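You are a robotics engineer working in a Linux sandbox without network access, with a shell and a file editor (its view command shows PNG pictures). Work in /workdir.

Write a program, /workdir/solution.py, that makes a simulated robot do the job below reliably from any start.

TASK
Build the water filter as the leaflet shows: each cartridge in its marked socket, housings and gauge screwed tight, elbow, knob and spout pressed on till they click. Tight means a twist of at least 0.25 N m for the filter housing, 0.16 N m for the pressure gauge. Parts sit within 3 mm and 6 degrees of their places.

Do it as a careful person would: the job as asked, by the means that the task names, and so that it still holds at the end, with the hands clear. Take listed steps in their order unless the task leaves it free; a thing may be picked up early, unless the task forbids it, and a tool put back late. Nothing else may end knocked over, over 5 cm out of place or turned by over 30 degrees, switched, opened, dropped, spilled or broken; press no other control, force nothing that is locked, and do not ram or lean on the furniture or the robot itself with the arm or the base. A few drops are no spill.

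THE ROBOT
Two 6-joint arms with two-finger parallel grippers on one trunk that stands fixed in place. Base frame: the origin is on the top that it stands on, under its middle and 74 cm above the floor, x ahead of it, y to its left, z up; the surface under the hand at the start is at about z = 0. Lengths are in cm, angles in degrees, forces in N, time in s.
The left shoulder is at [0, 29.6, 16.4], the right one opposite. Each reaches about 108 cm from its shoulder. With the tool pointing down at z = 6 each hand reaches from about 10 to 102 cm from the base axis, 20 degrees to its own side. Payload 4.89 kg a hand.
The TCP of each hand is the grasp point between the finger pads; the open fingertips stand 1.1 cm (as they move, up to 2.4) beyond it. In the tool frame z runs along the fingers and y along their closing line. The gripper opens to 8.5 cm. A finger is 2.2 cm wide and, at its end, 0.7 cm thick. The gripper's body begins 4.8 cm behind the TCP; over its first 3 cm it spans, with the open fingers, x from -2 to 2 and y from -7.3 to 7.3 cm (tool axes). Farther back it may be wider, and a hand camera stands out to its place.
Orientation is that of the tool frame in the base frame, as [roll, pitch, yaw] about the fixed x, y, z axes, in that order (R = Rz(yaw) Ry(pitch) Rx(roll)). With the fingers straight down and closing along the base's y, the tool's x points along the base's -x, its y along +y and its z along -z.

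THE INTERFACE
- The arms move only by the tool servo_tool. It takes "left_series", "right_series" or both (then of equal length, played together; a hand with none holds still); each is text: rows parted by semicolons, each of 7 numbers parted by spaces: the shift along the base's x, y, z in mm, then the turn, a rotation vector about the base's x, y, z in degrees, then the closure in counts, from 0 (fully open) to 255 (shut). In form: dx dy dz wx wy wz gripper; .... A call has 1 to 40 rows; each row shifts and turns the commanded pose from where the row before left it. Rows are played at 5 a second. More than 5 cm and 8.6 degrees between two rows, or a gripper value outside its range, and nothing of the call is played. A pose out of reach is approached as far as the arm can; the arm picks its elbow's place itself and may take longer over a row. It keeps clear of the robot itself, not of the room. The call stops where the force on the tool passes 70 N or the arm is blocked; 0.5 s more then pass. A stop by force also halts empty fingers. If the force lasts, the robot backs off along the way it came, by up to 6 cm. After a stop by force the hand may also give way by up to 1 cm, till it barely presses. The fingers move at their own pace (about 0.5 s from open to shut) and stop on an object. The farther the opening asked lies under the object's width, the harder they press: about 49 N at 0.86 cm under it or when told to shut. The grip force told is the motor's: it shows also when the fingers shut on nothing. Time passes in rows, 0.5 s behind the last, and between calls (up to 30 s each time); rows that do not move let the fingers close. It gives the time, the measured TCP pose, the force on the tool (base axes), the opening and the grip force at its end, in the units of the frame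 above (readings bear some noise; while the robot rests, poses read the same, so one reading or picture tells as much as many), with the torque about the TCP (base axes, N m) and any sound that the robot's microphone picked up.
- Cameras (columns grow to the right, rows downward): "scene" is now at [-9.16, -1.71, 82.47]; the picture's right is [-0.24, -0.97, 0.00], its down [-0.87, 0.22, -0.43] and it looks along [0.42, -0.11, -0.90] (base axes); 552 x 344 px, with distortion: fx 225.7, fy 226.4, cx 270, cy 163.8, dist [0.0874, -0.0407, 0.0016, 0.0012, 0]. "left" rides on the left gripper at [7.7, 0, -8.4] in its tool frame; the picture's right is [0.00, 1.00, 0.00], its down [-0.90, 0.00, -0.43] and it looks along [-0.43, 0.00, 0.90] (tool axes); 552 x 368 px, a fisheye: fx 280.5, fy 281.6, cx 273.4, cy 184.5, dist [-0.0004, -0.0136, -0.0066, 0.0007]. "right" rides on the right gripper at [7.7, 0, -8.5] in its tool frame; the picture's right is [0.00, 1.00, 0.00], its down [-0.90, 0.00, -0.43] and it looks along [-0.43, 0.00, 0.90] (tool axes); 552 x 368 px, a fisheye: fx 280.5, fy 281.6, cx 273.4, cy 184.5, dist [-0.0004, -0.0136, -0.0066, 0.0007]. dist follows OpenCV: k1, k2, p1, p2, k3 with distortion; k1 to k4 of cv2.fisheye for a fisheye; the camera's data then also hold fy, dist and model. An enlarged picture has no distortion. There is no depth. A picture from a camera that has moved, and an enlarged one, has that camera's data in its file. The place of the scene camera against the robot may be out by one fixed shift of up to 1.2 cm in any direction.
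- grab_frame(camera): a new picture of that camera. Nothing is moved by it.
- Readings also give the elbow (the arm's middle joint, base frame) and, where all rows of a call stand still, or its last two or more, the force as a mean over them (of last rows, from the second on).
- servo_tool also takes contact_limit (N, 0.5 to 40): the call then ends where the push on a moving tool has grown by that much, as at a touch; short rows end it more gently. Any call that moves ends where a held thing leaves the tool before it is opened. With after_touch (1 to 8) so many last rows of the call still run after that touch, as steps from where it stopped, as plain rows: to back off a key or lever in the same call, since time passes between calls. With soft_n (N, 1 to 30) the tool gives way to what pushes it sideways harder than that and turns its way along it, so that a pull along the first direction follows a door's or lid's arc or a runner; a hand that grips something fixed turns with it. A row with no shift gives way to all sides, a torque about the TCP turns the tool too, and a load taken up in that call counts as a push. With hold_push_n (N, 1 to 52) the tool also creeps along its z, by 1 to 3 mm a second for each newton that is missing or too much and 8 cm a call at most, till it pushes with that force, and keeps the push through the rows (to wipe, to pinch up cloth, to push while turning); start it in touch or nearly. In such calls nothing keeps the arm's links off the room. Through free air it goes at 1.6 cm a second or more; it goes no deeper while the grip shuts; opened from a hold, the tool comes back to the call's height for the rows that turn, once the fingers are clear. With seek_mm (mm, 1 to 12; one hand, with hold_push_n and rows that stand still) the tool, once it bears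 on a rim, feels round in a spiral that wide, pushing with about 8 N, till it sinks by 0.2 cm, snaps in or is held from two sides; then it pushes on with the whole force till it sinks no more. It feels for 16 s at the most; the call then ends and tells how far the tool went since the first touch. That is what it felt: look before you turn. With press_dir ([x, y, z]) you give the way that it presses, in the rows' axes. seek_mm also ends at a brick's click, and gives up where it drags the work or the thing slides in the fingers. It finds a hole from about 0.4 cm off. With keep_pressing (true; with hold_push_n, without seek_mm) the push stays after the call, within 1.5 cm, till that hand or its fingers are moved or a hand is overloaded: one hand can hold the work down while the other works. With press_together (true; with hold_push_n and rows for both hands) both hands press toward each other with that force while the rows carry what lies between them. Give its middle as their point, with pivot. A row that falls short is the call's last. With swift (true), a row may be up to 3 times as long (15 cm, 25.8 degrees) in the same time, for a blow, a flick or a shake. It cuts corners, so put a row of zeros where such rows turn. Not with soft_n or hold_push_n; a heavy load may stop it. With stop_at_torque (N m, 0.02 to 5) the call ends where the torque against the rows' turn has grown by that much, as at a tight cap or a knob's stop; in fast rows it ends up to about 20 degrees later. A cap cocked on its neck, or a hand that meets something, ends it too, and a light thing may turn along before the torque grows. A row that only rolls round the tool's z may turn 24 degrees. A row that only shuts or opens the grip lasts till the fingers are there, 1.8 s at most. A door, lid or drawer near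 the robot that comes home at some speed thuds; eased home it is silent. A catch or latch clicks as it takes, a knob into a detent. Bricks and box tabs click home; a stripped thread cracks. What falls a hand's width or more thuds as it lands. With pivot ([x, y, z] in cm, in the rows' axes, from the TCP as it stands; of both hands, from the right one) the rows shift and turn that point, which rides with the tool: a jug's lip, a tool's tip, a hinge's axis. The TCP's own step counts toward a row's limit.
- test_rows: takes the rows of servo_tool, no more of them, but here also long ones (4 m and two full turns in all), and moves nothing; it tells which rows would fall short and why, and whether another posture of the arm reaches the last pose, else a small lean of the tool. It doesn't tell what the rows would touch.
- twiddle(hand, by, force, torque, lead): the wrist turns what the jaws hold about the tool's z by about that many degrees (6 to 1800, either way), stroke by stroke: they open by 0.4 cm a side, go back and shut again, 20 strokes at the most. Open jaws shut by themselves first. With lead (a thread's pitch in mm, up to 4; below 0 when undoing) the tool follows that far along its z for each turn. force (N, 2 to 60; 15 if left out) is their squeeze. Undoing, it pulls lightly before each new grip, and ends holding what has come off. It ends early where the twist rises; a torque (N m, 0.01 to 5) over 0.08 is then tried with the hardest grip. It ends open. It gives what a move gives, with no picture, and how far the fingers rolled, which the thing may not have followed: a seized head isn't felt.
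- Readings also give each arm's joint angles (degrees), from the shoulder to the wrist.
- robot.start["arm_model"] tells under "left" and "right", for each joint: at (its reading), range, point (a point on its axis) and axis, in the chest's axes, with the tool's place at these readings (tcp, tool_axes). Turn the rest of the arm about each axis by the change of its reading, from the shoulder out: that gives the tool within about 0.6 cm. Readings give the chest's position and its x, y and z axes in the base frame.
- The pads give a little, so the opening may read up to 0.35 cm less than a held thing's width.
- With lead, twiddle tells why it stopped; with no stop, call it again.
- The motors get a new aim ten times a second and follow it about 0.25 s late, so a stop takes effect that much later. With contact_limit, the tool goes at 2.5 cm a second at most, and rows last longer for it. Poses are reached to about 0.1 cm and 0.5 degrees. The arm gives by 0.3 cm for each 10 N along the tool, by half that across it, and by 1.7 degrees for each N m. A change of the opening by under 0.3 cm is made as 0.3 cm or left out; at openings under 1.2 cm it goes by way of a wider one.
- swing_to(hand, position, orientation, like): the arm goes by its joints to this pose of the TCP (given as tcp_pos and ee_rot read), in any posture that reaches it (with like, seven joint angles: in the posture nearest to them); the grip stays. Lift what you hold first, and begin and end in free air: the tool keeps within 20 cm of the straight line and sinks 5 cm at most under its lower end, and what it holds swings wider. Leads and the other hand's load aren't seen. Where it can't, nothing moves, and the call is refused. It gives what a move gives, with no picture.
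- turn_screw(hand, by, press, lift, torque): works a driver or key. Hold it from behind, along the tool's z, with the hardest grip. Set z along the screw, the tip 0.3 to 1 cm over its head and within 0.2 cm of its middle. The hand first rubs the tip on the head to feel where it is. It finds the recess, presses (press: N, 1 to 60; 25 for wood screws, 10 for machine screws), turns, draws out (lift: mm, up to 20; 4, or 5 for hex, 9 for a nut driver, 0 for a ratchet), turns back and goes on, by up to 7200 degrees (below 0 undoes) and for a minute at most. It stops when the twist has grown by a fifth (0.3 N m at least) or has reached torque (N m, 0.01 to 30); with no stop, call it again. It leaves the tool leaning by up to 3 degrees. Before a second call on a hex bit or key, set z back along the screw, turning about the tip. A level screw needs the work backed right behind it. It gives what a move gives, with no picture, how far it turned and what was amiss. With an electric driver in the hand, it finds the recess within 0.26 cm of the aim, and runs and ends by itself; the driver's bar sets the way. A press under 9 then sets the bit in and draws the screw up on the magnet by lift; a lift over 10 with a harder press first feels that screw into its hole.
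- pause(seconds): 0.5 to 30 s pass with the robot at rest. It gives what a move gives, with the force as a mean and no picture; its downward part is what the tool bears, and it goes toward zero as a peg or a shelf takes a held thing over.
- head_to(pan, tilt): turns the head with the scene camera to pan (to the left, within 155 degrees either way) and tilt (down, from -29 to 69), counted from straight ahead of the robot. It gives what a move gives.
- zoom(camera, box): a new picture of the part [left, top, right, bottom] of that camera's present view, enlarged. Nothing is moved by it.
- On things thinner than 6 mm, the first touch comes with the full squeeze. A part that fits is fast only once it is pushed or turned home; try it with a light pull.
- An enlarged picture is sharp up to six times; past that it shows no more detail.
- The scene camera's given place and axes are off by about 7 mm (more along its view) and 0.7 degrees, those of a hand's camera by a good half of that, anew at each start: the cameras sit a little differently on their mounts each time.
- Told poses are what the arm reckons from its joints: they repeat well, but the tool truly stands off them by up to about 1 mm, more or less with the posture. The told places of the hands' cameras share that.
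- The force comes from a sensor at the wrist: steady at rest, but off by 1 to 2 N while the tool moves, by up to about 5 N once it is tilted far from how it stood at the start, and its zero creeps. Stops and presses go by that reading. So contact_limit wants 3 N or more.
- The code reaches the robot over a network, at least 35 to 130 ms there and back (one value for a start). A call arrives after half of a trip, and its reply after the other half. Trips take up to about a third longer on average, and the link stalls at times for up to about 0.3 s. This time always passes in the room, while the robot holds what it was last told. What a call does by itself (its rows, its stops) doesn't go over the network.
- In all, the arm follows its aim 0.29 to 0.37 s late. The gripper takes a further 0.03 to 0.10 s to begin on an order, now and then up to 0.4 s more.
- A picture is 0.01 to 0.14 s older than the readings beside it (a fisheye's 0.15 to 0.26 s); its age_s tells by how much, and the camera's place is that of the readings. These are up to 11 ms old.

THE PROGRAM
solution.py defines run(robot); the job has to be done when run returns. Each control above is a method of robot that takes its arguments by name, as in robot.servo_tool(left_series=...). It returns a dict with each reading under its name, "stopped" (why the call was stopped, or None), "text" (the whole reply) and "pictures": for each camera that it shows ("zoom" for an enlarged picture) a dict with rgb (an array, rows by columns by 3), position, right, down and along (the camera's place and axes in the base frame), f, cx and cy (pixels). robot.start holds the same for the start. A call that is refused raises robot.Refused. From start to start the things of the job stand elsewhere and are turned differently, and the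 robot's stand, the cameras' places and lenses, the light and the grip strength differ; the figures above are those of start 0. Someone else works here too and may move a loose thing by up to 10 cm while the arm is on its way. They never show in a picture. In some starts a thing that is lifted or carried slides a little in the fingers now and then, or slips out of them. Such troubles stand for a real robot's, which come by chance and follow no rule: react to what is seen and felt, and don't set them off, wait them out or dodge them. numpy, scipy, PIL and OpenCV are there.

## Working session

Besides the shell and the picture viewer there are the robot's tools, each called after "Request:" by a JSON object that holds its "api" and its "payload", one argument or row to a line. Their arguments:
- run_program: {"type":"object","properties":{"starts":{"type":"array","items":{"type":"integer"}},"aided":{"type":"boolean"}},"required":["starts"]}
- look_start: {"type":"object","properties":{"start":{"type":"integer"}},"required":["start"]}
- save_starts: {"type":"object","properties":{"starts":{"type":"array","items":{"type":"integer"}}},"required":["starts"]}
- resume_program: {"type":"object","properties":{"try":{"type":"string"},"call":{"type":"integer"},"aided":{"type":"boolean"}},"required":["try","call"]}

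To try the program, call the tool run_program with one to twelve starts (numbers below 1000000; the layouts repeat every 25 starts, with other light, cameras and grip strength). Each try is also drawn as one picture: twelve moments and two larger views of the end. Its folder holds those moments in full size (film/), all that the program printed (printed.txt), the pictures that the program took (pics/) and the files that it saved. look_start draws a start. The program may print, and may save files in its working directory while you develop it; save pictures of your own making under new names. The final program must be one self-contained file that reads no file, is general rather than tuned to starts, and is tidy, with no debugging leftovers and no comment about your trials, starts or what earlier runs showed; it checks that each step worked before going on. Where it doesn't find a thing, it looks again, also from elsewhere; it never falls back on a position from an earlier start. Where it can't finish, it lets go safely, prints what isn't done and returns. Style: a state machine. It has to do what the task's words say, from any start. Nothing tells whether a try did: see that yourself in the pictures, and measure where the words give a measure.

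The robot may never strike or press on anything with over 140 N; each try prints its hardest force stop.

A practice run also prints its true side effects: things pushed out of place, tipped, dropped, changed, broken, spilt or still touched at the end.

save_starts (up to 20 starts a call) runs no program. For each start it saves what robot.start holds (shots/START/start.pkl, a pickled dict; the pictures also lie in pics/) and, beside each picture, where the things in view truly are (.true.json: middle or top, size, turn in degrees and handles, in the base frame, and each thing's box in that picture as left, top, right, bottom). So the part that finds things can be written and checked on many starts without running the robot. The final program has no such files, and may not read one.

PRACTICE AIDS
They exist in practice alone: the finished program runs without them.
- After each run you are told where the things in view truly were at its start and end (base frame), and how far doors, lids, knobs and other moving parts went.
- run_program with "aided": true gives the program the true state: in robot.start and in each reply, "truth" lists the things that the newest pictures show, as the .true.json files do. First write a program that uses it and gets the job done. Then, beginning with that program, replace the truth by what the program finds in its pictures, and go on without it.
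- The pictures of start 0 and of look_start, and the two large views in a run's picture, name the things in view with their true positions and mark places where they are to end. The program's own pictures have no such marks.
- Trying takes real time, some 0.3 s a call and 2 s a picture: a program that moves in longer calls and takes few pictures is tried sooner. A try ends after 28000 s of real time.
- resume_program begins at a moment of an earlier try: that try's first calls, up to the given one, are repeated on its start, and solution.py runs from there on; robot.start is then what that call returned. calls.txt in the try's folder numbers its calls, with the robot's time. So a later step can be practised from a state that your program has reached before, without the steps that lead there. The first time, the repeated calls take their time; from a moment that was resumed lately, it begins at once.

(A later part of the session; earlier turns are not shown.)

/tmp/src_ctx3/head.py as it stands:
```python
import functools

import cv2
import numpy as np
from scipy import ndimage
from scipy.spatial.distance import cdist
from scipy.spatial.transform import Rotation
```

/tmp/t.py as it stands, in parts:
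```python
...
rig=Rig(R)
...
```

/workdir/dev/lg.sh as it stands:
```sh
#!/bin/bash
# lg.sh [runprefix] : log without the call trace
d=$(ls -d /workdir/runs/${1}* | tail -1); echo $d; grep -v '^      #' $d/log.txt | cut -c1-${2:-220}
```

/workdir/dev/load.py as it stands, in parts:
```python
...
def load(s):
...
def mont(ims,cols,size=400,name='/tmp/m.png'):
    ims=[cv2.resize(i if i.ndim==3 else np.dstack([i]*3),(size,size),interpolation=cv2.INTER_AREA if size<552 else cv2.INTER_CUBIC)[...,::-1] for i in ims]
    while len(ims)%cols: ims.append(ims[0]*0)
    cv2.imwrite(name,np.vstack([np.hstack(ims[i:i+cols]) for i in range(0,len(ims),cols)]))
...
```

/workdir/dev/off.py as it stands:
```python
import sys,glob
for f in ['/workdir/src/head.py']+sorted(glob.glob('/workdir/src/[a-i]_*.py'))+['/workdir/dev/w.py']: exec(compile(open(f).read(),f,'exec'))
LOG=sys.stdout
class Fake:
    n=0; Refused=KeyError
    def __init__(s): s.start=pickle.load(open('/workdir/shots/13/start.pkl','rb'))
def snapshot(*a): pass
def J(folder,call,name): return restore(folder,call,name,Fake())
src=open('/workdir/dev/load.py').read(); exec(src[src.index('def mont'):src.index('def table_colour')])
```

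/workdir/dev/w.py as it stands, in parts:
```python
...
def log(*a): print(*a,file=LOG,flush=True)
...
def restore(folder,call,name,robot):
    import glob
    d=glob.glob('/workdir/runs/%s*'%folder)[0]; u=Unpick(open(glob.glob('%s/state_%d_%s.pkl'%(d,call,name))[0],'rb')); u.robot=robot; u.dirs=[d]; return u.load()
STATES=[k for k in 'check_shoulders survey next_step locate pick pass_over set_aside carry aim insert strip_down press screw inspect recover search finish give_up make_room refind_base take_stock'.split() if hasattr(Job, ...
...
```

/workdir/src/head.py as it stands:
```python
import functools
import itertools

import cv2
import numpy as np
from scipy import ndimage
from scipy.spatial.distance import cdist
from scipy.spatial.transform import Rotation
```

Request:
{"api": "run_program", "payload": {
  "starts": [0,1,2,7,12,20],
  "aided": true
}}

```text
start 0: the program ran to its end; ended at 1473 s after 756 calls; force stops 0; side effects: none; picture: runs/030_start0/film.png
truly, at the start (base frame, cm): filter base middle [41.3, -20.4, 2.7], turned 81.0 degrees; rubber gasket middle [28.7, 26.6, 1.8], turned -91.0 degrees; sediment cartridge middle [26.2, -17.9, 5.0], turned -105.0 degrees; rubber gasket middle [28.5, 18.1, 1.8], turned -91.0 degrees; carbon cartridge middle [47.5, 1.4, 5.0], turned 156.0 degrees; rubber gasket middle [28.4, 9.6, 1.8], turned -91.0 degrees; mineral cartridge middle [13.1, 11.3, 5.0], turned -91.0 degrees; mesh strainer middle [30.1, -8.5, 1.3], turned -175.0 degrees; filter housing middle [41.2, -69.4, 2.9], turned -111.0 degrees; filter housing middle [36.5, -46.1, 2.9], turned 141.0 degrees; filter housing middle [37.4, -58.4, 5.4], turned -84.0 degrees; inlet elbow middle [24.9, -30.1, 0.9], turned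 -172.0 degrees; pressure gauge middle [45.5, -39.4, 1.5], turned 65.0 degrees; tap knob middle [50.9, -57.6, 1.4], turned 79.0 degrees; swan-neck spout middle [50.4, -48.7, 0.7], turned -18.0 degrees; water filter leaflet middle [67.7, -19.6, 13.3], turned -89.0 degrees
truly, at the end (base frame, cm): filter base middle [41.2, -20.3, 2.7], turned 80.0 degrees; rubber gasket middle [39.7, -11.5, 3.2], turned 87.0 degrees; sediment cartridge middle [37.1, -28.1, 8.0], turned 101.0 degrees; rubber gasket middle [38.4, -19.8, 3.2], turned 62.0 degrees; carbon cartridge middle [38.5, -19.8, 8.0], turned -159.0 degrees; rubber gasket middle [37.0, -28.1, 3.2], turned -120.0 degrees; mineral cartridge middle [39.9, -11.5, 8.0], turned -69.0 degrees; mesh strainer middle [43.6, -31.7, 4.3], turned -177.0 degrees; filter housing middle [39.8, -11.6, 8.8], turned -16.0 degrees; filter housing middle [37.0, -28.1, 8.8], turned 120.0 degrees; filter housing middle [38.4, -19.8, 8.8], turned 57.0 degrees; inlet elbow middle [24.9, -30.1, 0.9], turned -172.0 degrees; pressure gauge middle [45.5, -39.4, 1.5], turned 65.0 degrees; tap knob middle [50.9, -57.6, 1.4], turned 79.0 degrees; swan-neck spout middle [50.4, -48.7, 0.7], turned -18.0 degrees
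  in pick #710
setback: neither hand can take the elbow
  in pick #716
setback: neither hand can take the elbow
  in pick #722
setback: neither hand can take the elbow
  in pick #728
setback: neither hand can take the elbow
  in pick #737
setback: neither hand can take the elbow
  in pick #743
setback: neither hand can take the elbow
  in pick #749
setback: neither hand can take the elbow
  in pick #755
setback: neither hand can take the elbow
not done: elbow, gauge, knob, spout
end #756 t1473 cpu189 left 4

start 1: the program ran to its end; ended at 419 s after 175 calls; force stops 0; side effects: none; picture: runs/030_start1/film.png
truly, at the start (base frame, cm): filter base middle [35.6, 16.1, 2.7], turned -10.0 degrees; rubber gasket middle [21.3, 55.4, 1.8], turned -93.0 degrees; sediment cartridge middle [38.2, 30.9, 5.0], turned 165.0 degrees; rubber gasket middle [20.8, 46.9, 1.8], turned -93.0 degrees; carbon cartridge middle [40.6, 46.0, 5.0], turned 14.0 degrees; rubber gasket middle [20.3, 38.5, 1.8], turned -93.0 degrees; mineral cartridge middle [15.1, 24.3, 5.0], turned 125.0 degrees; mesh strainer middle [36.5, -7.2, 1.3], turned 128.0 degrees; filter housing middle [52.5, -17.4, 2.9], turned 53.0 degrees; filter housing middle [8.8, -16.2, 2.9], turned 84.0 degrees; filter housing middle [20.0, -29.5, 2.8], turned -98.0 degrees; inlet elbow middle [50.1, 0.4, 0.9], turned -151.0 degrees; pressure gauge middle [11.6, 8.4, 1.5], turned -2.0 degrees; tap knob middle [35.3, -18.1, 1.4], turned -128.0 degrees; swan-neck spout middle [40.6, -37.1, 0.7], turned 31.0 degrees; water filter leaflet middle [66.2, 19.3, 13.3], turned -98.0 degrees
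truly, at the end (base frame, cm): filter base middle [35.6, 16.1, 2.7], turned -10.0 degrees; rubber gasket middle [21.3, 55.4, 1.8], turned -93.0 degrees; sediment cartridge middle [38.2, 30.9, 5.0], turned 165.0 degrees; rubber gasket middle [20.8, 46.9, 1.8], turned -93.0 degrees; carbon cartridge middle [40.6, 46.0, 5.0], turned 14.0 degrees; mesh strainer middle [36.5, -7.2, 1.3], turned 128.0 degrees; filter housing middle [52.5, -17.4, 2.9], turned 53.0 degrees; filter housing middle [8.8, -16.2, 2.9], turned 84.0 degrees; filter housing middle [20.0, -29.5, 2.8], turned -98.0 degrees; inlet elbow middle [50.1, 0.4, 0.9], turned -151.0 degrees; tap knob middle [35.3, -18.1, 1.4], turned -128.0 degrees; swan-neck spout middle [40.6, -37.1, 0.7], turned 31.0 degrees; straw pad middle [36.5, -97.9, 7.5], turned 0.0 degrees; straw pad middle [36.5, -102.5, 7.5], turned 0.0 degrees; straw pad middle [36.5, -107.1, 7.5], turned 0.0 degrees; pad stand middle [36.5, -102.5, 1.5], turned -90.0 degrees
  in survey #12
setback: the left hand was stopped on its way: stopped in row 13 (left hand): the arm was blocked (upper arm on something outside); the commanded pose is now the measured one
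  in pick #133
setback: neither hand can take the gasket
  in pick #142
setback: neither hand can take the gasket
  in pick #147
setback: neither hand can take the gasket
  in pick #153
setback: neither hand can take the gasket
  in pick #158
setback: neither hand can take the gasket
  in pick #163
setback: neither hand can take the gasket
  in pick #169
setback: neither hand can take the gasket
  in pick #174
setback: neither hand can take the gasket
not done: gasket, gasket, sediment, carbon, mineral, housing, housing, housing, strainer, elbow, gauge, knob, spout
end #175 t419 cpu122 left 13

start 2: the program ran to its end; ended at 2716 s after 1348 calls; force stops 0; side effects: none; picture: runs/030_start2/film.png
truly, at the start (base frame, cm): filter base middle [26.1, 1.3, 2.7], turned 5.0 degrees; rubber gasket middle [23.8, 31.3, 1.8], turned -65.0 degrees; sediment cartridge middle [17.6, 47.0, 5.0], turned 127.0 degrees; rubber gasket middle [27.4, 23.6, 1.8], turned -65.0 degrees; carbon cartridge middle [-0.5, 31.9, 5.0], turned -18.0 degrees; rubber gasket middle [31.0, 15.8, 1.8], turned -65.0 degrees; mineral cartridge middle [46.4, 32.6, 5.0], turned -152.0 degrees; mesh strainer middle [27.3, -44.0, 1.3], turned 137.0 degrees; filter housing middle [38.5, -49.8, 2.9], turned 8.0 degrees; filter housing middle [32.3, -23.1, 2.9], turned 164.0 degrees; filter housing middle [47.0, -31.0, 2.9], turned -88.0 degrees; inlet elbow middle [45.1, -1.8, 0.9], turned -140.0 degrees; pressure gauge middle [14.1, -27.7, 1.5], turned -118.0 degrees; tap knob middle [9.6, -11.7, 1.4], turned -63.0 degrees; swan-neck spout middle [2.1, -27.9, 0.7], turned 12.0 degrees
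truly, at the end (base frame, cm): filter base middle [26.0, 1.3, 2.7], turned 5.0 degrees; rubber gasket middle [34.2, 4.9, 3.2], turned 94.0 degrees; sediment cartridge middle [17.4, 3.4, 8.0], turned -163.0 degrees; rubber gasket middle [25.8, 4.1, 3.2], turned 104.0 degrees; carbon cartridge middle [25.7, 4.0, 8.0], turned -146.0 degrees; rubber gasket middle [17.4, 3.3, 3.2], turned -159.0 degrees; mineral cartridge middle [34.2, 4.8, 8.0], turned 112.0 degrees; mesh strainer middle [15.6, -4.0, 4.3], turned 77.0 degrees; filter housing middle [34.1, 4.8, 8.8], turned -76.0 degrees; filter housing middle [17.4, 3.3, 8.8], turned 73.0 degrees; filter housing middle [25.8, 4.1, 8.8], turned 132.0 degrees; inlet elbow middle [51.9, 21.0, 0.9], turned 154.0 degrees; pressure gauge middle [14.1, -27.7, 1.5], turned -118.0 degrees; tap knob middle [9.6, -11.7, 1.4], turned -63.0 degrees; swan-neck spout middle [2.1, -27.9, 0.7], turned 12.0 degrees; straw pad middle [31.5, -112.9, 7.5], turned 0.0 degrees
  in survey #18
setback: the left hand was stopped on its way: stopped in row 3 (left hand): the arm was blocked (upper arm on something outside); the commanded pose is now the measured one
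  in survey #39
setback: the left hand was stopped on its way: stopped in row 3 (left hand): the arm was blocked (upper arm on something outside); the commanded pose is now the measured one
  in survey #62
setback: the left hand was stopped on its way: stopped in row 5 (left hand): the arm was blocked (upper arm on something outside); the commanded pose is now the measured one
  in survey #85
setback: the left hand was stopped on its way: stopped in row 8 (left hand): the arm was blocked (upper arm on something outside); the commanded pose is now the measured one
  in survey #109
setback: the left hand was stopped on its way: stopped in row 10 (left hand): the arm was blocked (upper arm on something outside); the commanded pose is now the measured one
  in survey #133
setback: the left hand was stopped on its way: stopped in row 29 (left hand): the arm was blocked (upper arm on something outside); the commanded pose is now the measured one
  in strip_down #343
setback: the gasket doesn't go down its collar
  in inspect #354
setback: the gasket isn't in its seat
  in search #382
setback: the left hand was stopped on its way: stopped in row 4 (left hand): the arm was blocked (upper arm on something outside); the commanded pose is now the measured one
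  in pick #451
setback: neither hand can take the gasket
  in strip_down #463
setback: the gasket doesn't go down its collar
  in inspect #473
setback: the gasket isn't in its seat
  in pick #479
setback: neither hand can take the gasket
  in locate #508
setback: the sediment isn't where it was
  in pick #946
setback: the housing isn't where it was
  in pick #1234
setback: the left hand met something on its way to the elbow
  in set_aside #1308
setback: the elbow slipped out of the right hand
  in pick #1318
setback: neither hand can take the elbow
  in pick #1323
setback: neither hand can take the elbow
  in pick #1329
setback: neither hand can take the elbow
  in pick #1335
setback: neither hand can take the elbow
  in pick #1341
setback: neither hand can take the elbow
  in pick #1347
setback: neither hand can take the elbow
not done: elbow, gauge, knob, spout
end #1348 t2716 cpu322 left 4

start 7: the program did not end by itself; ended at 224 s after 81 calls; force stops 0; side effects: none; picture: runs/030_start7/film.png
truly, at the start (base frame, cm): filter base middle [34.1, 7.8, 2.7], turned 98.0 degrees; rubber gasket middle [11.0, 24.4, 1.8], turned -66.0 degrees; sediment cartridge middle [29.0, 38.8, 5.0], turned 82.0 degrees; rubber gasket middle [14.5, 16.7, 1.8], turned -66.0 degrees; carbon cartridge middle [28.8, 26.8, 5.0], turned 152.0 degrees; rubber gasket middle [17.9, 8.9, 1.8], turned -66.0 degrees; mineral cartridge middle [42.0, 29.3, 5.0], turned -171.0 degrees; mesh strainer middle [35.7, -14.6, 1.3], turned -25.0 degrees; filter housing middle [18.2, -6.4, 2.9], turned -91.0 degrees; filter housing middle [56.5, -27.9, 2.9], turned -35.0 degrees; filter housing middle [42.9, -20.2, 2.9], turned -92.0 degrees; inlet elbow middle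 [11.1, -3.9, 0.9], turned -67.0 degrees; pressure gauge middle [4.5, -20.2, 1.5], turned 105.0 degrees; tap knob middle [31.4, -56.4, 1.4], turned -128.0 degrees; swan-neck spout middle [25.4, -21.8, 1.5], turned 74.0 degrees; water filter leaflet middle [56.9, 8.6, 13.3], turned -90.0 degrees
truly, at the end (base frame, cm): filter base middle [34.1, 7.8, 2.7], turned 98.0 degrees; rubber gasket middle [11.0, 24.4, 1.8], turned -66.0 degrees; sediment cartridge middle [29.0, 38.8, 5.0], turned 82.0 degrees; rubber gasket middle [14.5, 16.7, 1.8], turned -66.0 degrees; carbon cartridge middle [28.8, 26.8, 5.0], turned 152.0 degrees; rubber gasket middle [17.9, 8.9, 1.8], turned -66.0 degrees; mineral cartridge middle [42.0, 29.3, 5.0], turned -171.0 degrees; mesh strainer middle [35.7, -14.6, 1.3], turned -25.0 degrees; filter housing middle [18.2, -6.4, 2.9], turned -91.0 degrees; filter housing middle [56.5, -27.9, 2.9], turned -35.0 degrees; filter housing middle [42.9, -20.2, 2.9], turned -92.0 degrees; inlet elbow middle [11.1, -3.9, 0.9], turned -67.0 degrees; pressure gauge middle [4.5, -20.2, 1.5], turned 105.0 degrees; tap knob middle [31.4, -56.4, 1.4], turned -128.0 degrees; swan-neck spout middle [25.4, -21.8, 1.5], turned 74.0 degrees; gasket rest middle [14.5, 16.7, 0.8], turned -66.0 degrees

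start 12: the program ran to its end; ended at 1579 s after 799 calls; force stops 0; side effects: none; picture: runs/030_start12/film.png
truly, at the start (base frame, cm): filter base middle [35.4, -3.4, 2.7], turned -178.0 degrees; rubber gasket middle [24.4, 26.4, 1.8], turned -87.0 degrees; sediment cartridge middle [54.2, 35.9, 5.0], turned -45.0 degrees; rubber gasket middle [24.8, 17.9, 1.8], turned -87.0 degrees; carbon cartridge middle [44.9, 18.2, 5.0], turned 177.0 degrees; rubber gasket middle [25.3, 9.4, 1.8], turned -87.0 degrees; mineral cartridge middle [36.6, 22.6, 5.0], turned 33.0 degrees; mesh strainer middle [43.3, -27.0, 1.3], turned 131.0 degrees; filter housing middle [8.5, -12.9, 2.9], turned -30.0 degrees; filter housing middle [46.7, -40.1, 2.9], turned -48.0 degrees; filter housing middle [33.2, -27.2, 2.9], turned 96.0 degrees; inlet elbow middle [28.6, -51.8, 0.9], turned -72.0 degrees; pressure gauge middle [18.1, -37.8, 2.5], turned -10.0 degrees; tap knob middle [48.9, -17.5, 1.4], turned 148.0 degrees; swan-neck spout middle [14.8, -19.3, 0.7], turned -35.0 degrees; water filter leaflet middle [66.3, -15.3, 13.3], turned -90.0 degrees
truly, at the end (base frame, cm): filter base middle [35.3, -3.5, 2.7], turned -179.0 degrees; rubber gasket middle [27.0, -6.4, 3.3], turned 77.0 degrees; sediment cartridge middle [43.8, -6.0, 8.0], turned 31.0 degrees; rubber gasket middle [35.4, -6.2, 3.2], turned -21.0 degrees; carbon cartridge middle [35.5, -6.3, 8.0], turned -75.0 degrees; rubber gasket middle [43.8, -6.0, 3.2], turned -15.0 degrees; mineral cartridge middle [27.0, -6.5, 8.0], turned 168.0 degrees; mesh strainer middle [45.9, 1.2, 4.3], turned -143.0 degrees; filter housing middle [35.4, -6.3, 8.8], turned 133.0 degrees; filter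 housing middle [27.0, -6.5, 8.8], turned 135.0 degrees; filter housing middle [43.8, -6.0, 8.8], turned 43.0 degrees; inlet elbow middle [28.6, -51.8, 0.9], turned -72.0 degrees; pressure gauge middle [18.1, -37.8, 2.5], turned -10.0 degrees; tap knob middle [48.9, -17.5, 1.4], turned 148.0 degrees; swan-neck spout middle [14.8, -19.3, 0.7], turned -35.0 degrees
  in pick #742
setback: neither hand can take the elbow
  in pick #748
setback: neither hand can take the elbow
  in pick #754
setback: neither hand can take the elbow
  in pick #760
setback: neither hand can take the elbow
  in pick #766
setback: neither hand can take the elbow
  in pick #772
setback: neither hand can take the elbow
  in pick #778
setback: neither hand can take the elbow
  in pick #797
setback: neither hand can take the elbow
not done: elbow, gauge, knob, spout
end #799 t1578 cpu214 left 4

start 20: the program ran to its end; ended at 817 s after 359 calls; force stops 0; side effects: none; picture: runs/030_start20/film.png
truly, at the start (base frame, cm): filter base middle [29.5, -6.9, 2.7], turned 5.0 degrees; rubber gasket middle [25.5, 32.9, 1.8], turned -70.0 degrees; sediment cartridge middle [43.0, 8.0, 5.0], turned 179.0 degrees; rubber gasket middle [28.4, 24.9, 1.8], turned -70.0 degrees; carbon cartridge middle [39.8, 24.8, 5.0], turned -118.0 degrees; rubber gasket middle [31.4, 17.0, 1.8], turned -70.0 degrees; mineral cartridge middle [12.5, 21.3, 5.0], turned -159.0 degrees; mesh strainer middle [48.2, -4.6, 1.3], turned 106.0 degrees; filter housing middle [11.8, -27.2, 2.9], turned -77.0 degrees; filter housing middle [25.0, -61.3, 2.9], turned -80.0 degrees; filter housing middle [55.9, -41.0, 2.9], turned -147.0 degrees; inlet elbow middle [50.3, -16.2, 0.9], turned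 173.0 degrees; pressure gauge middle [41.3, -26.3, 1.5], turned -41.0 degrees; tap knob middle [42.3, -51.6, 1.4], turned 76.0 degrees; swan-neck spout middle [33.8, -36.8, 0.7], turned 150.0 degrees; water filter leaflet middle [68.1, -3.3, 13.3], turned -81.0 degrees
truly, at the end (base frame, cm): filter base middle [29.5, -6.9, 2.7], turned 5.0 degrees; rubber gasket middle [37.5, -3.4, 3.3], turned 86.0 degrees; sediment cartridge middle [20.9, -4.8, 8.0], turned 117.0 degrees; rubber gasket middle [29.2, -4.1, 3.3], turned 119.0 degrees; carbon cartridge middle [39.8, 24.8, 5.0], turned -118.0 degrees; rubber gasket middle [20.8, -4.9, 3.3], turned 57.0 degrees; mesh strainer middle [48.2, -4.6, 1.3], turned 106.0 degrees; filter housing middle [11.8, -27.2, 2.9], turned -77.0 degrees; filter housing middle [25.0, -61.3, 2.9], turned -80.0 degrees; filter housing middle [55.9, -41.0, 2.9], turned -147.0 degrees; inlet elbow middle [50.3, -16.2, 0.9], turned 173.0 degrees; pressure gauge middle [41.3, -26.3, 1.5], turned -41.0 degrees; tap knob middle [42.3, -51.6, 1.4], turned 76.0 degrees; swan-neck spout middle [33.8, -36.8, 0.7], turned 150.0 degrees
  in inspect #240
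setback: the sediment doesn't sit right
  in inspect #245
setback: the sediment isn't in its seat
no sediment is to be found
not done: sediment, carbon, mineral, housing, housing, housing, strainer, elbow, gauge, knob, spout
end #359 t817 cpu178 left 11
```

```bash
cd /workdir; awk 'NR%6==1' /tmp/mon.txt | head -30; for s in 7; do dev/lg.sh 030_start$s 180 | tail -8; cat runs/030_start$s/printed.txt | tail -5; done; dmesg 2>/dev/null | tail -3
```

```text
    find rest ['0.61 [14.5 16.3  0.8]', '0.59 [14.3 16.7  0.8]', '0.53 [ 27.7 -27.2   1.8]'] 6s
    find gasket ['0.61 [10.8 24.4  1.8]', '0.59 [17.8  8.9  2. ]', '0.56 [14.3 16.6  1.9]', '0.16 [ 27.8 -13.3   1.1]', '0.16 [ 27.7 -22.2   1.4]'] 2s
    find housing ['0.74 [18.1 -6.3  3. ]', '0.73 [ 42.9 -20.1   2.9]', '0.64 [ 56.4 -27.8   2.8]', '0.62 [ 43.  -19.    2.9]', '0.57 [18.2 -5.4  3.2]'] 11s
    find mineral ['0.70 [41.9 29.3  5. ]', '0.47 [28.8 38.8  4.9]', '0.35 [  4.5 -20.4   5. ]'] 2s
    find carbon ['0.74 [28.6 26.8  4.9]', '0.44 [29.4 15.2  9.4]', '0.33 [30.7  8.1  7.6]'] 2s
    find sediment ['0.72 [28.8 38.8  5. ]', '0.40 [  4.3 -19.8   4.9]', '0.26 [35.9 12.4  8.5]'] 2s
    find gauge ['0.68 [  4.4 -20.1   1.7]', '0.49 [11.  -4.   0.1]', '0.35 [32.8 -0.8  4.1]'] 2s
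    find knob ['0.70 [ 31.3 -56.4   1.5]', '0.42 [ 58.6 -31.9   3. ]', '0.19 [ 33.1 -55.6  -0.2]'] 2sawk: fatal: cannot open file `/tmp/mon.txt' for reading: No such file or directory
```

```bash
cd /workdir; ls /tmp | head; uptime; ps aux | grep -c mon.sh; for s in 0 1 2 7 12 20; do ls -l --time-style=+%T runs/030_start$s/ | awk 'NR>1{print $6}' | sort | sed -n '1p;$p' | tr '\n' ' '; du -sh runs/030_start$s | cut -f1; done; cat runs/030_start7/printed.txt; ls runs/030_start7 | grep -v view_; tail -3 runs/030_start7/calls.txt; cat /sys/fs/cgroup/memory.max /sys/fs/cgroup/memory.peak /sys/fs/cgroup/memory.events 2>/dev/null
```

```text
D.pkl
a.py
b.pkl
b2.pkl
bash_jobs.1000
bash_tool_b0171268-255c-4201-9807-88b145b4da08
cl.py
d.py
e.py
found0.pkl
 10:40:09 up 13:12,  0 users,  load average: 0.00, 0.00, 0.00
1
00:00:00 09:47:47 187M
00:00:00 09:21:58 72M
00:00:00 10:05:31 370M
00:00:00 09:17:27 21M
00:00:00 09:47:46 196M
00:00:00 09:29:00 110M
calls.txt
film
film.png
log.txt
pics
printed.txt
solution.py
state_0_check_shoulders.pkl
state_10_survey.pkl
79 220.8 s servo_tool
80 223.7 s servo_tool
81 223.8 s zoom
```

```bash
cd /workdir; dev/lg.sh 030_start1/ 200 | head -60; grep '^      #' runs/030_start1/log.txt | head -8 | cut -c1-200
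```

```text
/workdir/runs/030_start1/view_9_688.pkl
      #1 l n6 [50.79, 28.27, 41.27] [-179.9, 0.0, 179.6] F [0.2, -0.2, 0.0] T [0.03, 0.04, -0.01] g 8.5 0.1 
      #6 r n7 [29.5, -1.48, 41.36] [-179.9, 0.1, -136.5] F [0.7, 0.0, -0.1] T [0.01, 0.11, 0.01] g 8.5 0.1 
      #11 r n16 [52.21, -52.29, 37.93] [179.8, 0.2, 150.9] F [1.5, 0.0, 0.6] T [0.01, 0.22, 0.01] g 8.5 0.1 
      #12 l n22 [26.16, 33.32, 51.04] [175.5, -47.3, -148.5] F [-3.2, -2.1, -1.6] T [0.05, -0.23, -0.07] g 8.5 0.1 ['the left upper arm leant on something, up to 74 N', 'hardest press of base, trunk o
      #13 l n9 [48.43, 50.06, 38.23] [167.3, 5.9, -151.0] F [-0.5, -0.4, 0.3] T [0.01, -0.03, -0.01] g 8.5 0.0 ['the left upper arm leant on something, up to 42 N', 'hardest press of base, trunk or ar
      #15 l n5 [40.84, 50.61, 36.5] [155.5, -12.9, -144.0] F [-1.5, -1.1, 0.3] T [0.07, -0.16, -0.13] g 8.5 0.2 ['the left upper arm leant on something, up to 39 N', 'hardest press of base, trunk or a
      #17 l n7 [22.53, 66.68, 35.37] [157.1, -24.2, -110.1] F [-1.3, -1.0, -1.6] T [0.03, -0.08, -0.06] g 8.5 0.2 ['the left upper arm leant on something, up to 54 N', 'hardest press of base, trunk or
      #19 l n10 [-1.05, 88.82, 37.88] [-179.9, -0.2, -64.9] F [0.1, -0.5, -0.3] T [0.09, 0.03, 0.0] g 8.5 0.1 ['hardest press of base, trunk or arm so far: 67 N', 'stops so far: 1']grep: /workdir/runs/030_start1/view_9_688.pkl/log.txt: Not a directory
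```

```bash
cd /workdir; cat > dev/lg.sh <<'E'
#!/bin/bash
# lg.sh 030_start1 [width] : log without the call trace
d=/workdir/runs/$1; [ -d $d ] || d=$(ls -d /workdir/runs/${1}* | tail -1); grep -v '^      #' $d/log.txt | cut -c1-${2:-200}
E
dev/lg.sh 030_start1 170 | head -50; grep -h 'leant' runs/030_start*/log.txt | cut -c1-60,100-330 | head -30; grep -c leant runs/030_start*/log.txt
```

```text
CHECK_SHOULDERS #0 t0 cpu0 gasket
    find housing ['0.10 [31.8 30.4  2.8]', '0.07 [28.4 23.5  3.6]', '0.07 [32.1 29.7  3.2]', '0.07 [28.  28.2  5.1]'] 0s
    find mineral ['0.15 [29.7 25.5  4.3]', '0.06 [29.5 29.1  4.6]', '0.05 [29.8 29.9  4.7]'] 0s
    find carbon ['0.12 [29.7 26.9  4.4]', '0.09 [29.5 34.2  4.3]', '0.09 [29.5 29.1  4.6]'] 0s
    find sediment ['0.13 [29.8 25.9  4.8]', '0.08 [29.4 29.1  4.5]', '0.06 [30.8 34.1  5.5]'] 0s
    find housing ['0.10 [-11.1  48.9   2.8]', '0.10 [-11.3  54.5   2.9]', '0.10 [-5.2 23.   3.1]', '0.09 [-12.5  48.3   3. ]'] 0s
    find mineral ['0.17 [-7.6 42.   4.4]', '0.17 [-10.1  46.    6. ]', '0.16 [-10.2  59.3   4.7]'] 0s
    find carbon ['0.16 [20.3 29.7  5.5]', '0.13 [-7.2 41.3  5.6]', '0.11 [-6.5 22.1  4.4]'] 0s
    find sediment ['0.27 [-10.2  46.3   4.4]', '0.22 [-6.6 35.7  4.7]', '0.22 [-9.4 38.2  5.3]'] 0s
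    find housing ['0.22 [  8.8 -16.4   3.3]', '0.17 [  8.9 -16.    2.5]', '0.15 [ 28.6 -26.3   2.3]', '0.14 [ 12.1 -15.6   1.9]'] 0s
    find mineral ['0.14 [ 27.  -27.9   5.4]', '0.13 [ 22.6 -21.4   5.4]', '0.13 [ 27.2 -28.8   4.6]'] 0s
    find carbon ['0.19 [ 27.1 -27.9   5.2]', '0.17 [ 22.8 -21.8   5. ]', '0.16 [ 13.5 -15.7   4.3]'] 0s
    find sediment ['0.19 [ 22.7 -22.    4.3]', '0.19 [ 22.8 -21.7   5.8]', '0.18 [ 22.9 -23.3   4.4]'] 0s
    find housing ['0.13 [ 16.3 -30.1   4.5]', '0.12 [ 16.2 -28.5   3.1]', '0.12 [ 15.2 -28.2   2.8]', '0.07 [ 15.9 -28.2   5.2]'] 0s
    find mineral ['0.17 [-10.4 -23.4   5.5]', '0.15 [-10.4 -23.7   4.6]', '0.13 [ 21.6 -35.2   4.9]'] 0s
    find carbon ['0.31 [ 17.1 -34.2   4.6]', '0.20 [ 18.6 -32.    6.6]', '0.18 [ 20.2 -33.2   4.1]'] 0s
    find sediment ['0.17 [ 26.5 -47.7   4.9]', '0.17 [-10.5 -23.3   4.5]', '0.17 [ 20.8 -33.1   4.7]'] 0s
SURVEY #10 t11 cpu5 gasket
  !! Setback('the left hand was stopped on its way: stopped in row 13 (left hand): the arm was blocked (upper arm on something outside); the commanded pose is now the mea
RECOVER #12 t20 cpu5 gasket
SURVEY #12 t20 cpu5 gasket
    find base ['0.62 [36.1 16.7  2.6]', '0.43 [27.9 18.3  2.7]', '0.38 [44.  15.4  2.7]'] 7s
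    find leaflet ['0.43 [65.5 19.2 13.2]', '0.27 [64.8 14.2 13.2]', '0.26 [65.9 22.2 13.2]'] 1s
    calibrate #70 left 0.77 error [ 0.63 -0.09  0.03] [ 0.  -0.   0.1] base [35.55 16.26  2.61]
    calibrate #82 right 0.83 error [0.4  0.47 0.03] [ 0.7 -0.1  0.1] base [35.56 16.15  2.61]
    find leaflet ['0.48 [66.2 19.3 13.2]', '0.30 [67.3 28.  13.2]', '0.30 [65.4 13.2 13.2]'] 1s
    find board ['0.77 [ 26.5 -16.2   1.1]', '0.76 [ 26.6 -16.3   1.1]', '0.54 [ 27.  -19.5   1.1]'] 7s
    find rest ['0.61 [20.8 47.2  0.8]', '0.59 [20.6 47.2  0.8]', '0.50 [ 26.2 -14.    1.7]'] 7s
    find gasket ['0.55 [20.3 38.6  2.1]', '0.53 [20.9 47.   2.2]', '0.53 [21.4 55.4  2.5]', '0.49 [21.2 55.4  1.1]', '0.25 [ 68.7 -77.4  -0.2]'] 2s
    find housing ['0.70 [ 52.5 -17.4   2.7]', '0.68 [  8.5 -16.3   2.7]', '0.61 [ 19.7 -29.4   2.7]', '0.55 [ 52.  -18.2   2.6]', '0.52 [  8.4 -17.4   2.8]'] 12s
    find mineral ['0.56 [15.6 23.7  5.1]', '0.49 [38.2 31.1  5.3]', '0.44 [40.6 46.   5.2]'] 2s
    find carbon ['0.78 [40.6 46.   5.2]', '0.26 [13.6 10.1  3.8]', '0.24 [38.2 31.   5.2]'] 2s
    find sediment ['0.68 [38.2 31.2  5.2]', '0.30 [13.7  9.8  5.6]', '0.26 [59.9 34.1  5.1]'] 2s
    find gauge ['0.63 [11.3  8.5  1.4]', '0.41 [49.6  0.3  0.3]', '0.37 [28.5 20.9  3.6]'] 2s
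    find knob ['0.67 [ 35.2 -18.2   1.1]', '0.27 [ 53.4 -13.2   2.4]', '0.23 [  9.6 -11.5   2.4]'] 3s
    find elbow ['0.51 [50.1  0.4  0.7]', '0.37 [35.9 16.4  2.9]', '0.34 [49.4  0.1  0.9]'] 14s
    find spout ['0.66 [ 40.5 -36.9   1. ]', '0.50 [ 40.1 -37.9   0.7]', '0.41 [44.2 15.6  4. ]'] 11s
    find strainer ['0.63 [36.6 -7.   1.1]', '0.55 [24.4 17.4  2.2]', '0.41 [45.1 10.4  4.1]'] 3s
NEXT_STEP #82 t218 cpu104 gasket
LOCATE #82 t218 cpu104 gasket
    follow #84 gasket 0.66 views 1 at [20.29 38.49  1.75] moved [ 0.02 -0.07 -0.35] [ 1.9 -0.5 -0. ] err [-0.01 -0.01 -0.05]
PICK #84 t250 cpu104 gasket
    pick #84 right top lean 0 on True
    follow #88 gasket 0.67 views 1 at [20.37 38.47  1.75] moved [ 0.07 -0.03  0.  ] [-0.  -0.1  0. ] err [ 0.07 -0.03 -0.05]
    follow #88 gasket 0.67 views 2 at [20.34 38.47  1.76] moved [-0.03  0.01  0.01] [0.1 0.1 0. ] err [ 0.04 -0.03 -0.04]
CARRY #94 t271 cpu106 gasket
AIM #96 t280 cpu107 gasket
    anchor #98 0.69 moved [-0.02 -0.07 -0.  ] [-0.  -0.  -0.2] nudges ['[-0.04  0.02 -0.  ]', '[ 0.05 -0.13 -0.02]'] err [-0.06 -0.01 -0.09]
    weigh_up #100 0.32 views 2 in-hand change [0.09 0.05 0.04] [0.8 1.1 0. ] foot [27.82 20.3  12.41] err [0.12 0.   0.56]
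    anchor #104 0.72 moved [ 0.01 -0.01 -0.  ] [ 0. -0.  0.] nudges ['[-0.04  0.01 -0.02]', '[ 0.11 -0.09 -0.  ]'] err [-0.04 -0.02 -0.1 ]
      #12 l n22 [26.16, 33.32, 51.04] [175.5, -47.3, -148.5]0.07] g 8.5 0.1 ['the left upper arm leant on something, up to 74 N', 'hardest press of base, trunk or arm so far: 67 N', 'stops so far: 1', 'stopped in row 13 (left hand): the arm was blocked (upper arm on something outside); the 
      #13 l n9 [48.43, 50.06, 38.23] [167.3, 5.9, -151.0] F ] g 8.5 0.0 ['the left upper arm leant on something, up to 42 N', 'hardest press of base, trunk or arm so far: 67 N', 'stops so far: 1']
      #15 l n5 [40.84, 50.61, 36.5] [155.5, -12.9, -144.0] F3] g 8.5 0.2 ['the left upper arm leant on something, up to 39 N', 'hardest press of base, trunk or arm so far: 67 N', 'stops so far: 1']
      #17 l n7 [22.53, 66.68, 35.37] [157.1, -24.2, -110.1] .06] g 8.5 0.2 ['the left upper arm leant on something, up to 54 N', 'hardest press of base, trunk or arm so far: 67 N', 'stops so far: 1']
      #27 l n8 [56.75, 31.34, 35.44] [-156.7, -24.3, -159.7]0.06] g 8.5 0.1 ['the left upper arm leant on something, up to 8 N', 'hardest press of base, trunk or arm so far: 67 N', 'stops so far: 1']
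      #18 l n9 [-2.93, 65.52, 40.03] [-179.6, -13.1, -29.2] ] g 8.53 0.1 ['the left upper arm leant on something, up to 104 N', 'hardest press of base, trunk or arm so far: 92 N', 'stops so far: 1', 'stopped in row 3 (left hand): the arm was blocked (upper arm on something outside); the com
      #19 l n12 [35.73, 67.31, 36.43] [-155.6, -13.2, -95.7]6] g 8.53 0.1 ['the left upper arm leant on something, up to 15 N', 'hardest press of base, trunk or arm so far: 92 N', 'stops so far: 1']
      #37 l n6 [23.08, 20.81, 34.54] [-164.7, -34.1, 171.2] 5] g 8.53 0.1 ['the left upper arm leant on something, up to 56 N', 'hardest press of base, trunk or arm so far: 92 N', 'stops so far: 1']
      #39 l n27 [23.42, 20.82, 34.46] [-163.5, -32.3, 168.4]3] g 8.53 0.0 ['the left upper arm leant on something, up to 73 N', 'hardest press of base, trunk or arm so far: 92 N', 'stops so far: 2', 'stopped in row 3 (left hand): the arm was blocked (upper arm on something outside); the com
      #40 r n10 [-1.01, -88.77, 37.92] [179.5, 0.0, 64.9] F .53 0.0 ['the left upper arm leant on something, up to 19 N', 'hardest press of base, trunk or arm so far: 92 N', 'stops so far: 2']
      #62 l n27 [24.89, 20.74, 34.09] [-159.4, -23.7, 154.6]3] g 8.53 0.1 ['the left upper arm leant on something, up to 78 N', 'hardest press of base, trunk or arm so far: 92 N', 'stops so far: 3', 'stopped in row 5 (left hand): the arm was blocked (upper arm on something outside); the com
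      #63 r n10 [-0.99, -88.76, 37.87] [179.6, -0.4, 64.9] F g 8.53 0.0 ['the left upper arm leant on something, up to 57 N', 'hardest press of base, trunk or arm so far: 92 N', 'stops so far: 3']
      #64 l n12 [42.18, 56.44, 38.61] [-179.8, 9.6, -150.1] ] g 8.53 0.1 ['the left upper arm leant on something, up to 26 N', 'hardest press of base, trunk or arm so far: 92 N', 'stops so far: 3']
      #85 l n27 [26.74, 20.68, 34.26] [-158.9, -12.5, 140.6].02] g 8.53 0.0 ['the left upper arm leant on something, up to 77 N', 'hardest press of base, trunk or arm so far: 92 N', 'stops so far: 4', 'stopped in row 8 (left hand): the arm was blocked (upper arm on something outside); the c
      #86 r n10 [-1.03, -88.75, 37.94] [179.6, -0.5, 65.2] F g 8.53 0.0 ['the left upper arm leant on something, up to 36 N', 'hardest press of base, trunk or arm so far: 92 N', 'stops so far: 4']
      #87 l n11 [43.01, 53.54, 38.27] [167.6, 6.1, 178.4] F g 8.53 0.1 ['the left upper arm leant on something, up to 12 N', 'hardest press of base, trunk or arm so far: 92 N', 'stops so far: 4']
      #109 l n27 [28.2, 20.58, 34.38] [-161.2, -4.5, 128.9] ] g 8.53 0.1 ['the left upper arm leant on something, up to 74 N', 'hardest press of base, trunk or arm so far: 92 N', 'stops so far: 5', 'stopped in row 10 (left hand): the arm was blocked (upper arm on something outside); the com
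      #110 r n10 [-1.08, -88.73, 37.91] [179.7, -0.6, 65.1] g 8.53 0.1 ['the left upper arm leant on something, up to 38 N', 'hardest press of base, trunk or arm so far: 92 N', 'stops so far: 5']
      #111 l n11 [43.0, 53.55, 38.3] [167.6, 6.2, 178.7] F [8.53 0.0 ['the left upper arm leant on something, up to 12 N', 'hardest press of base, trunk or arm so far: 92 N', 'stops so far: 5']
      #133 l n31 [38.03, 20.04, 43.12] [158.6, -15.7, 35.6] ] g 8.53 0.0 ['the left upper arm leant on something, up to 81 N', 'hardest press of base, trunk or arm so far: 92 N', 'stops so far: 6', 'stopped in row 29 (left hand): the arm was blocked (upper arm on something outside); the com
      #134 r n10 [-1.01, -88.76, 37.96] [179.8, 0.4, 65.4] Fg 8.53 0.1 ['the left upper arm leant on something, up to 51 N', 'hardest press of base, trunk or arm so far: 92 N', 'stops so far: 6']
      #135 l n8 [49.14, 41.58, 34.57] [-164.9, -34.0, 51.3]  g 8.53 0.1 ['the left upper arm leant on something, up to 13 N', 'hardest press of base, trunk or arm so far: 92 N', 'stops so far: 6']
      #157 l n31 [39.19, 18.64, 47.17] [164.9, -33.8, 8.5] Fg 8.53 0.0 ['the left upper arm leant on something, up to 64 N', 'hardest press of base, trunk or arm so far: 92 N', 'stops so far: 6']
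      #159 l n40 [-1.02, 88.76, 38.01] [-179.9, 0.0, -65.1]  g 8.53 0.0 ['the left upper arm leant on something, up to 64 N', 'hardest press of base, trunk or arm so far: 92 N', 'stops so far: 6']
      #178 l n28 [37.34, 11.57, 28.92] [-156.9, -24.1, 170.00.02] g 8.53 0.0 ['the left upper arm leant on something, up to 11 N', 'hardest press of base, trunk or arm so far: 92 N', 'stops so far: 6']
      #382 l n9 [-5.6, 66.42, 40.07] [179.8, -11.4, -28.0] F g 8.53 0.1 ['the left upper arm leant on something, up to 50 N', 'hardest press of base, trunk or arm so far: 92 N', 'stops so far: 7', 'stopped in row 4 (left hand): the arm was blocked (upper arm on something outside); the comma
      #410 l n9 [-32.91, 68.8, 37.99] [179.9, 0.2, -18.1] F  8.53 0.0 ['the left upper arm leant on something, up to 18 N', 'hardest press of base, trunk or arm so far: 92 N', 'stops so far: 7']
runs/030_start0/log.txt:0
runs/030_start1/log.txt:5
runs/030_start12/log.txt:0
runs/030_start2/log.txt:22
runs/030_start20/log.txt:0
runs/030_start7/log.txt:0
```

View /workdir/runs/030_start1/film.png

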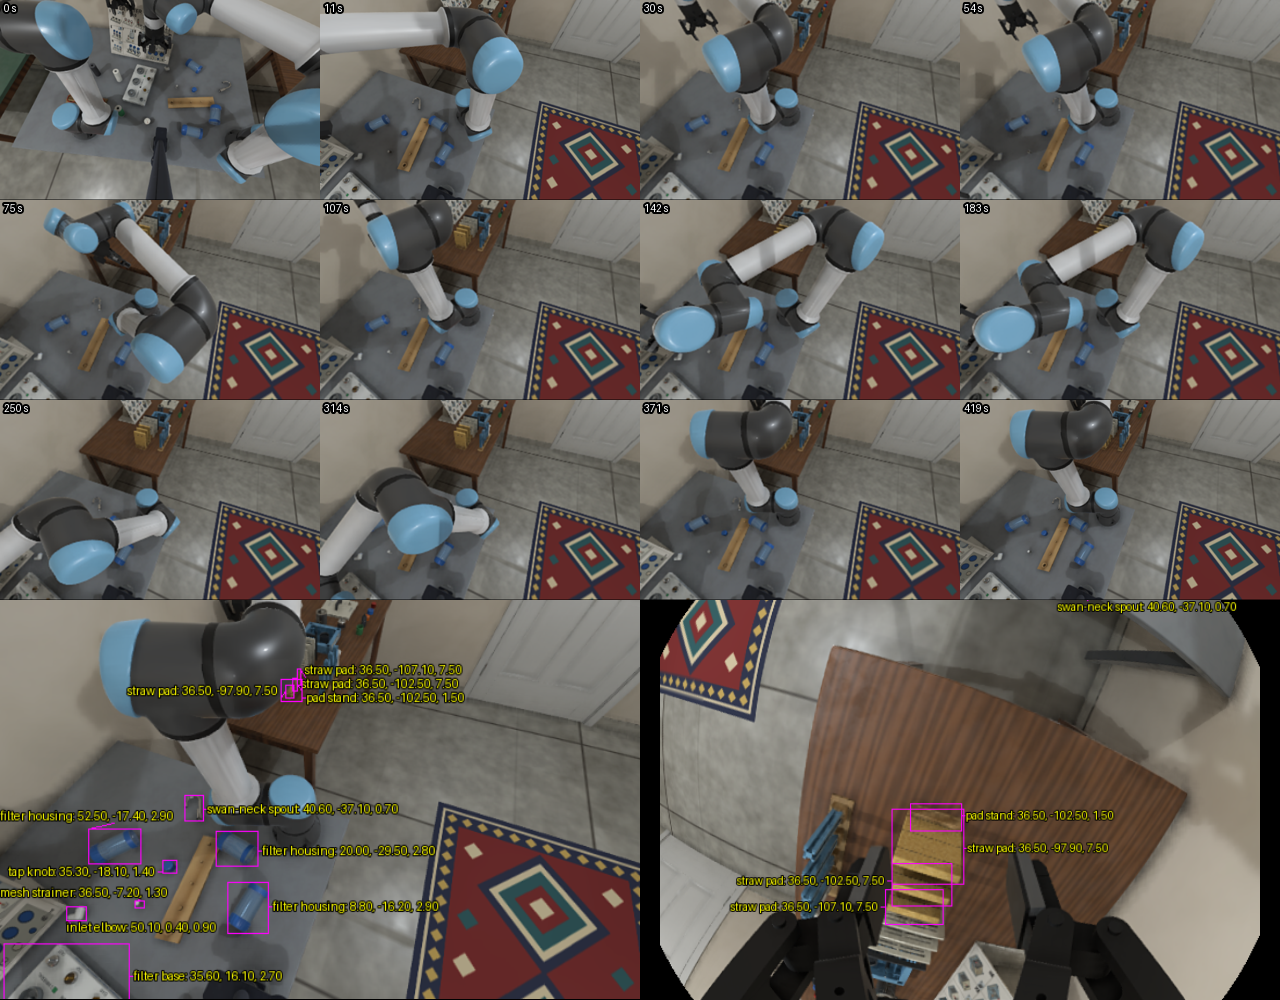

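```bash
cd /workdir; export OMP_NUM_THREADS=1 OPENBLAS_NUM_THREADS=1; cat > /tmp/a.py <<'E'
exec(open('/workdir/dev/off.py').read())
ims=[]
for s in (1,2,20):
    j=J('030_start%d/'%s,10,'survey')
    print(s,[(t.kind,t.centre) for t in j.rig.things],[v.camera.table for v in j.recent[:2]])
    ims+=[v.rgb for v in j.recent[:2]]
    ims+=[pickle.load(open('/workdir/shots/%d/start.pkl'%s,'rb'))['pictures']['scene']['rgb'][:,:344]]
mont(ims,3,500)
E
sed -i "s#glob.glob('/workdir/runs/%s\*'%folder)\[0\]#(glob.glob('/workdir/runs/%s'%folder) or glob.glob('/workdir/runs/%s*'%folder))[0]#" dev/w.py; python3 /tmp/a.py
```

```text
1 [('carbon', array([ 17.15, -34.16,   4.57]))] [array([ 4.78, -0.02, -0.02,  0.  ], dtype=float32), array([4.65, 0.01, 0.01, 0.  ], dtype=float32)]
2 [('carbon', array([-2.02, 33.81,  4.45]))] [array([ 5.09,  0.04, -0.04,  0.  ], dtype=float32), array([ 5.07, -0.01, -0.01,  0.  ], dtype=float32)]
20 [] [array([ 4.87, -0.04,  0.01,  0.  ], dtype=float32), array([ 4.83, -0.  ,  0.01,  0.  ], dtype=float32)]
```

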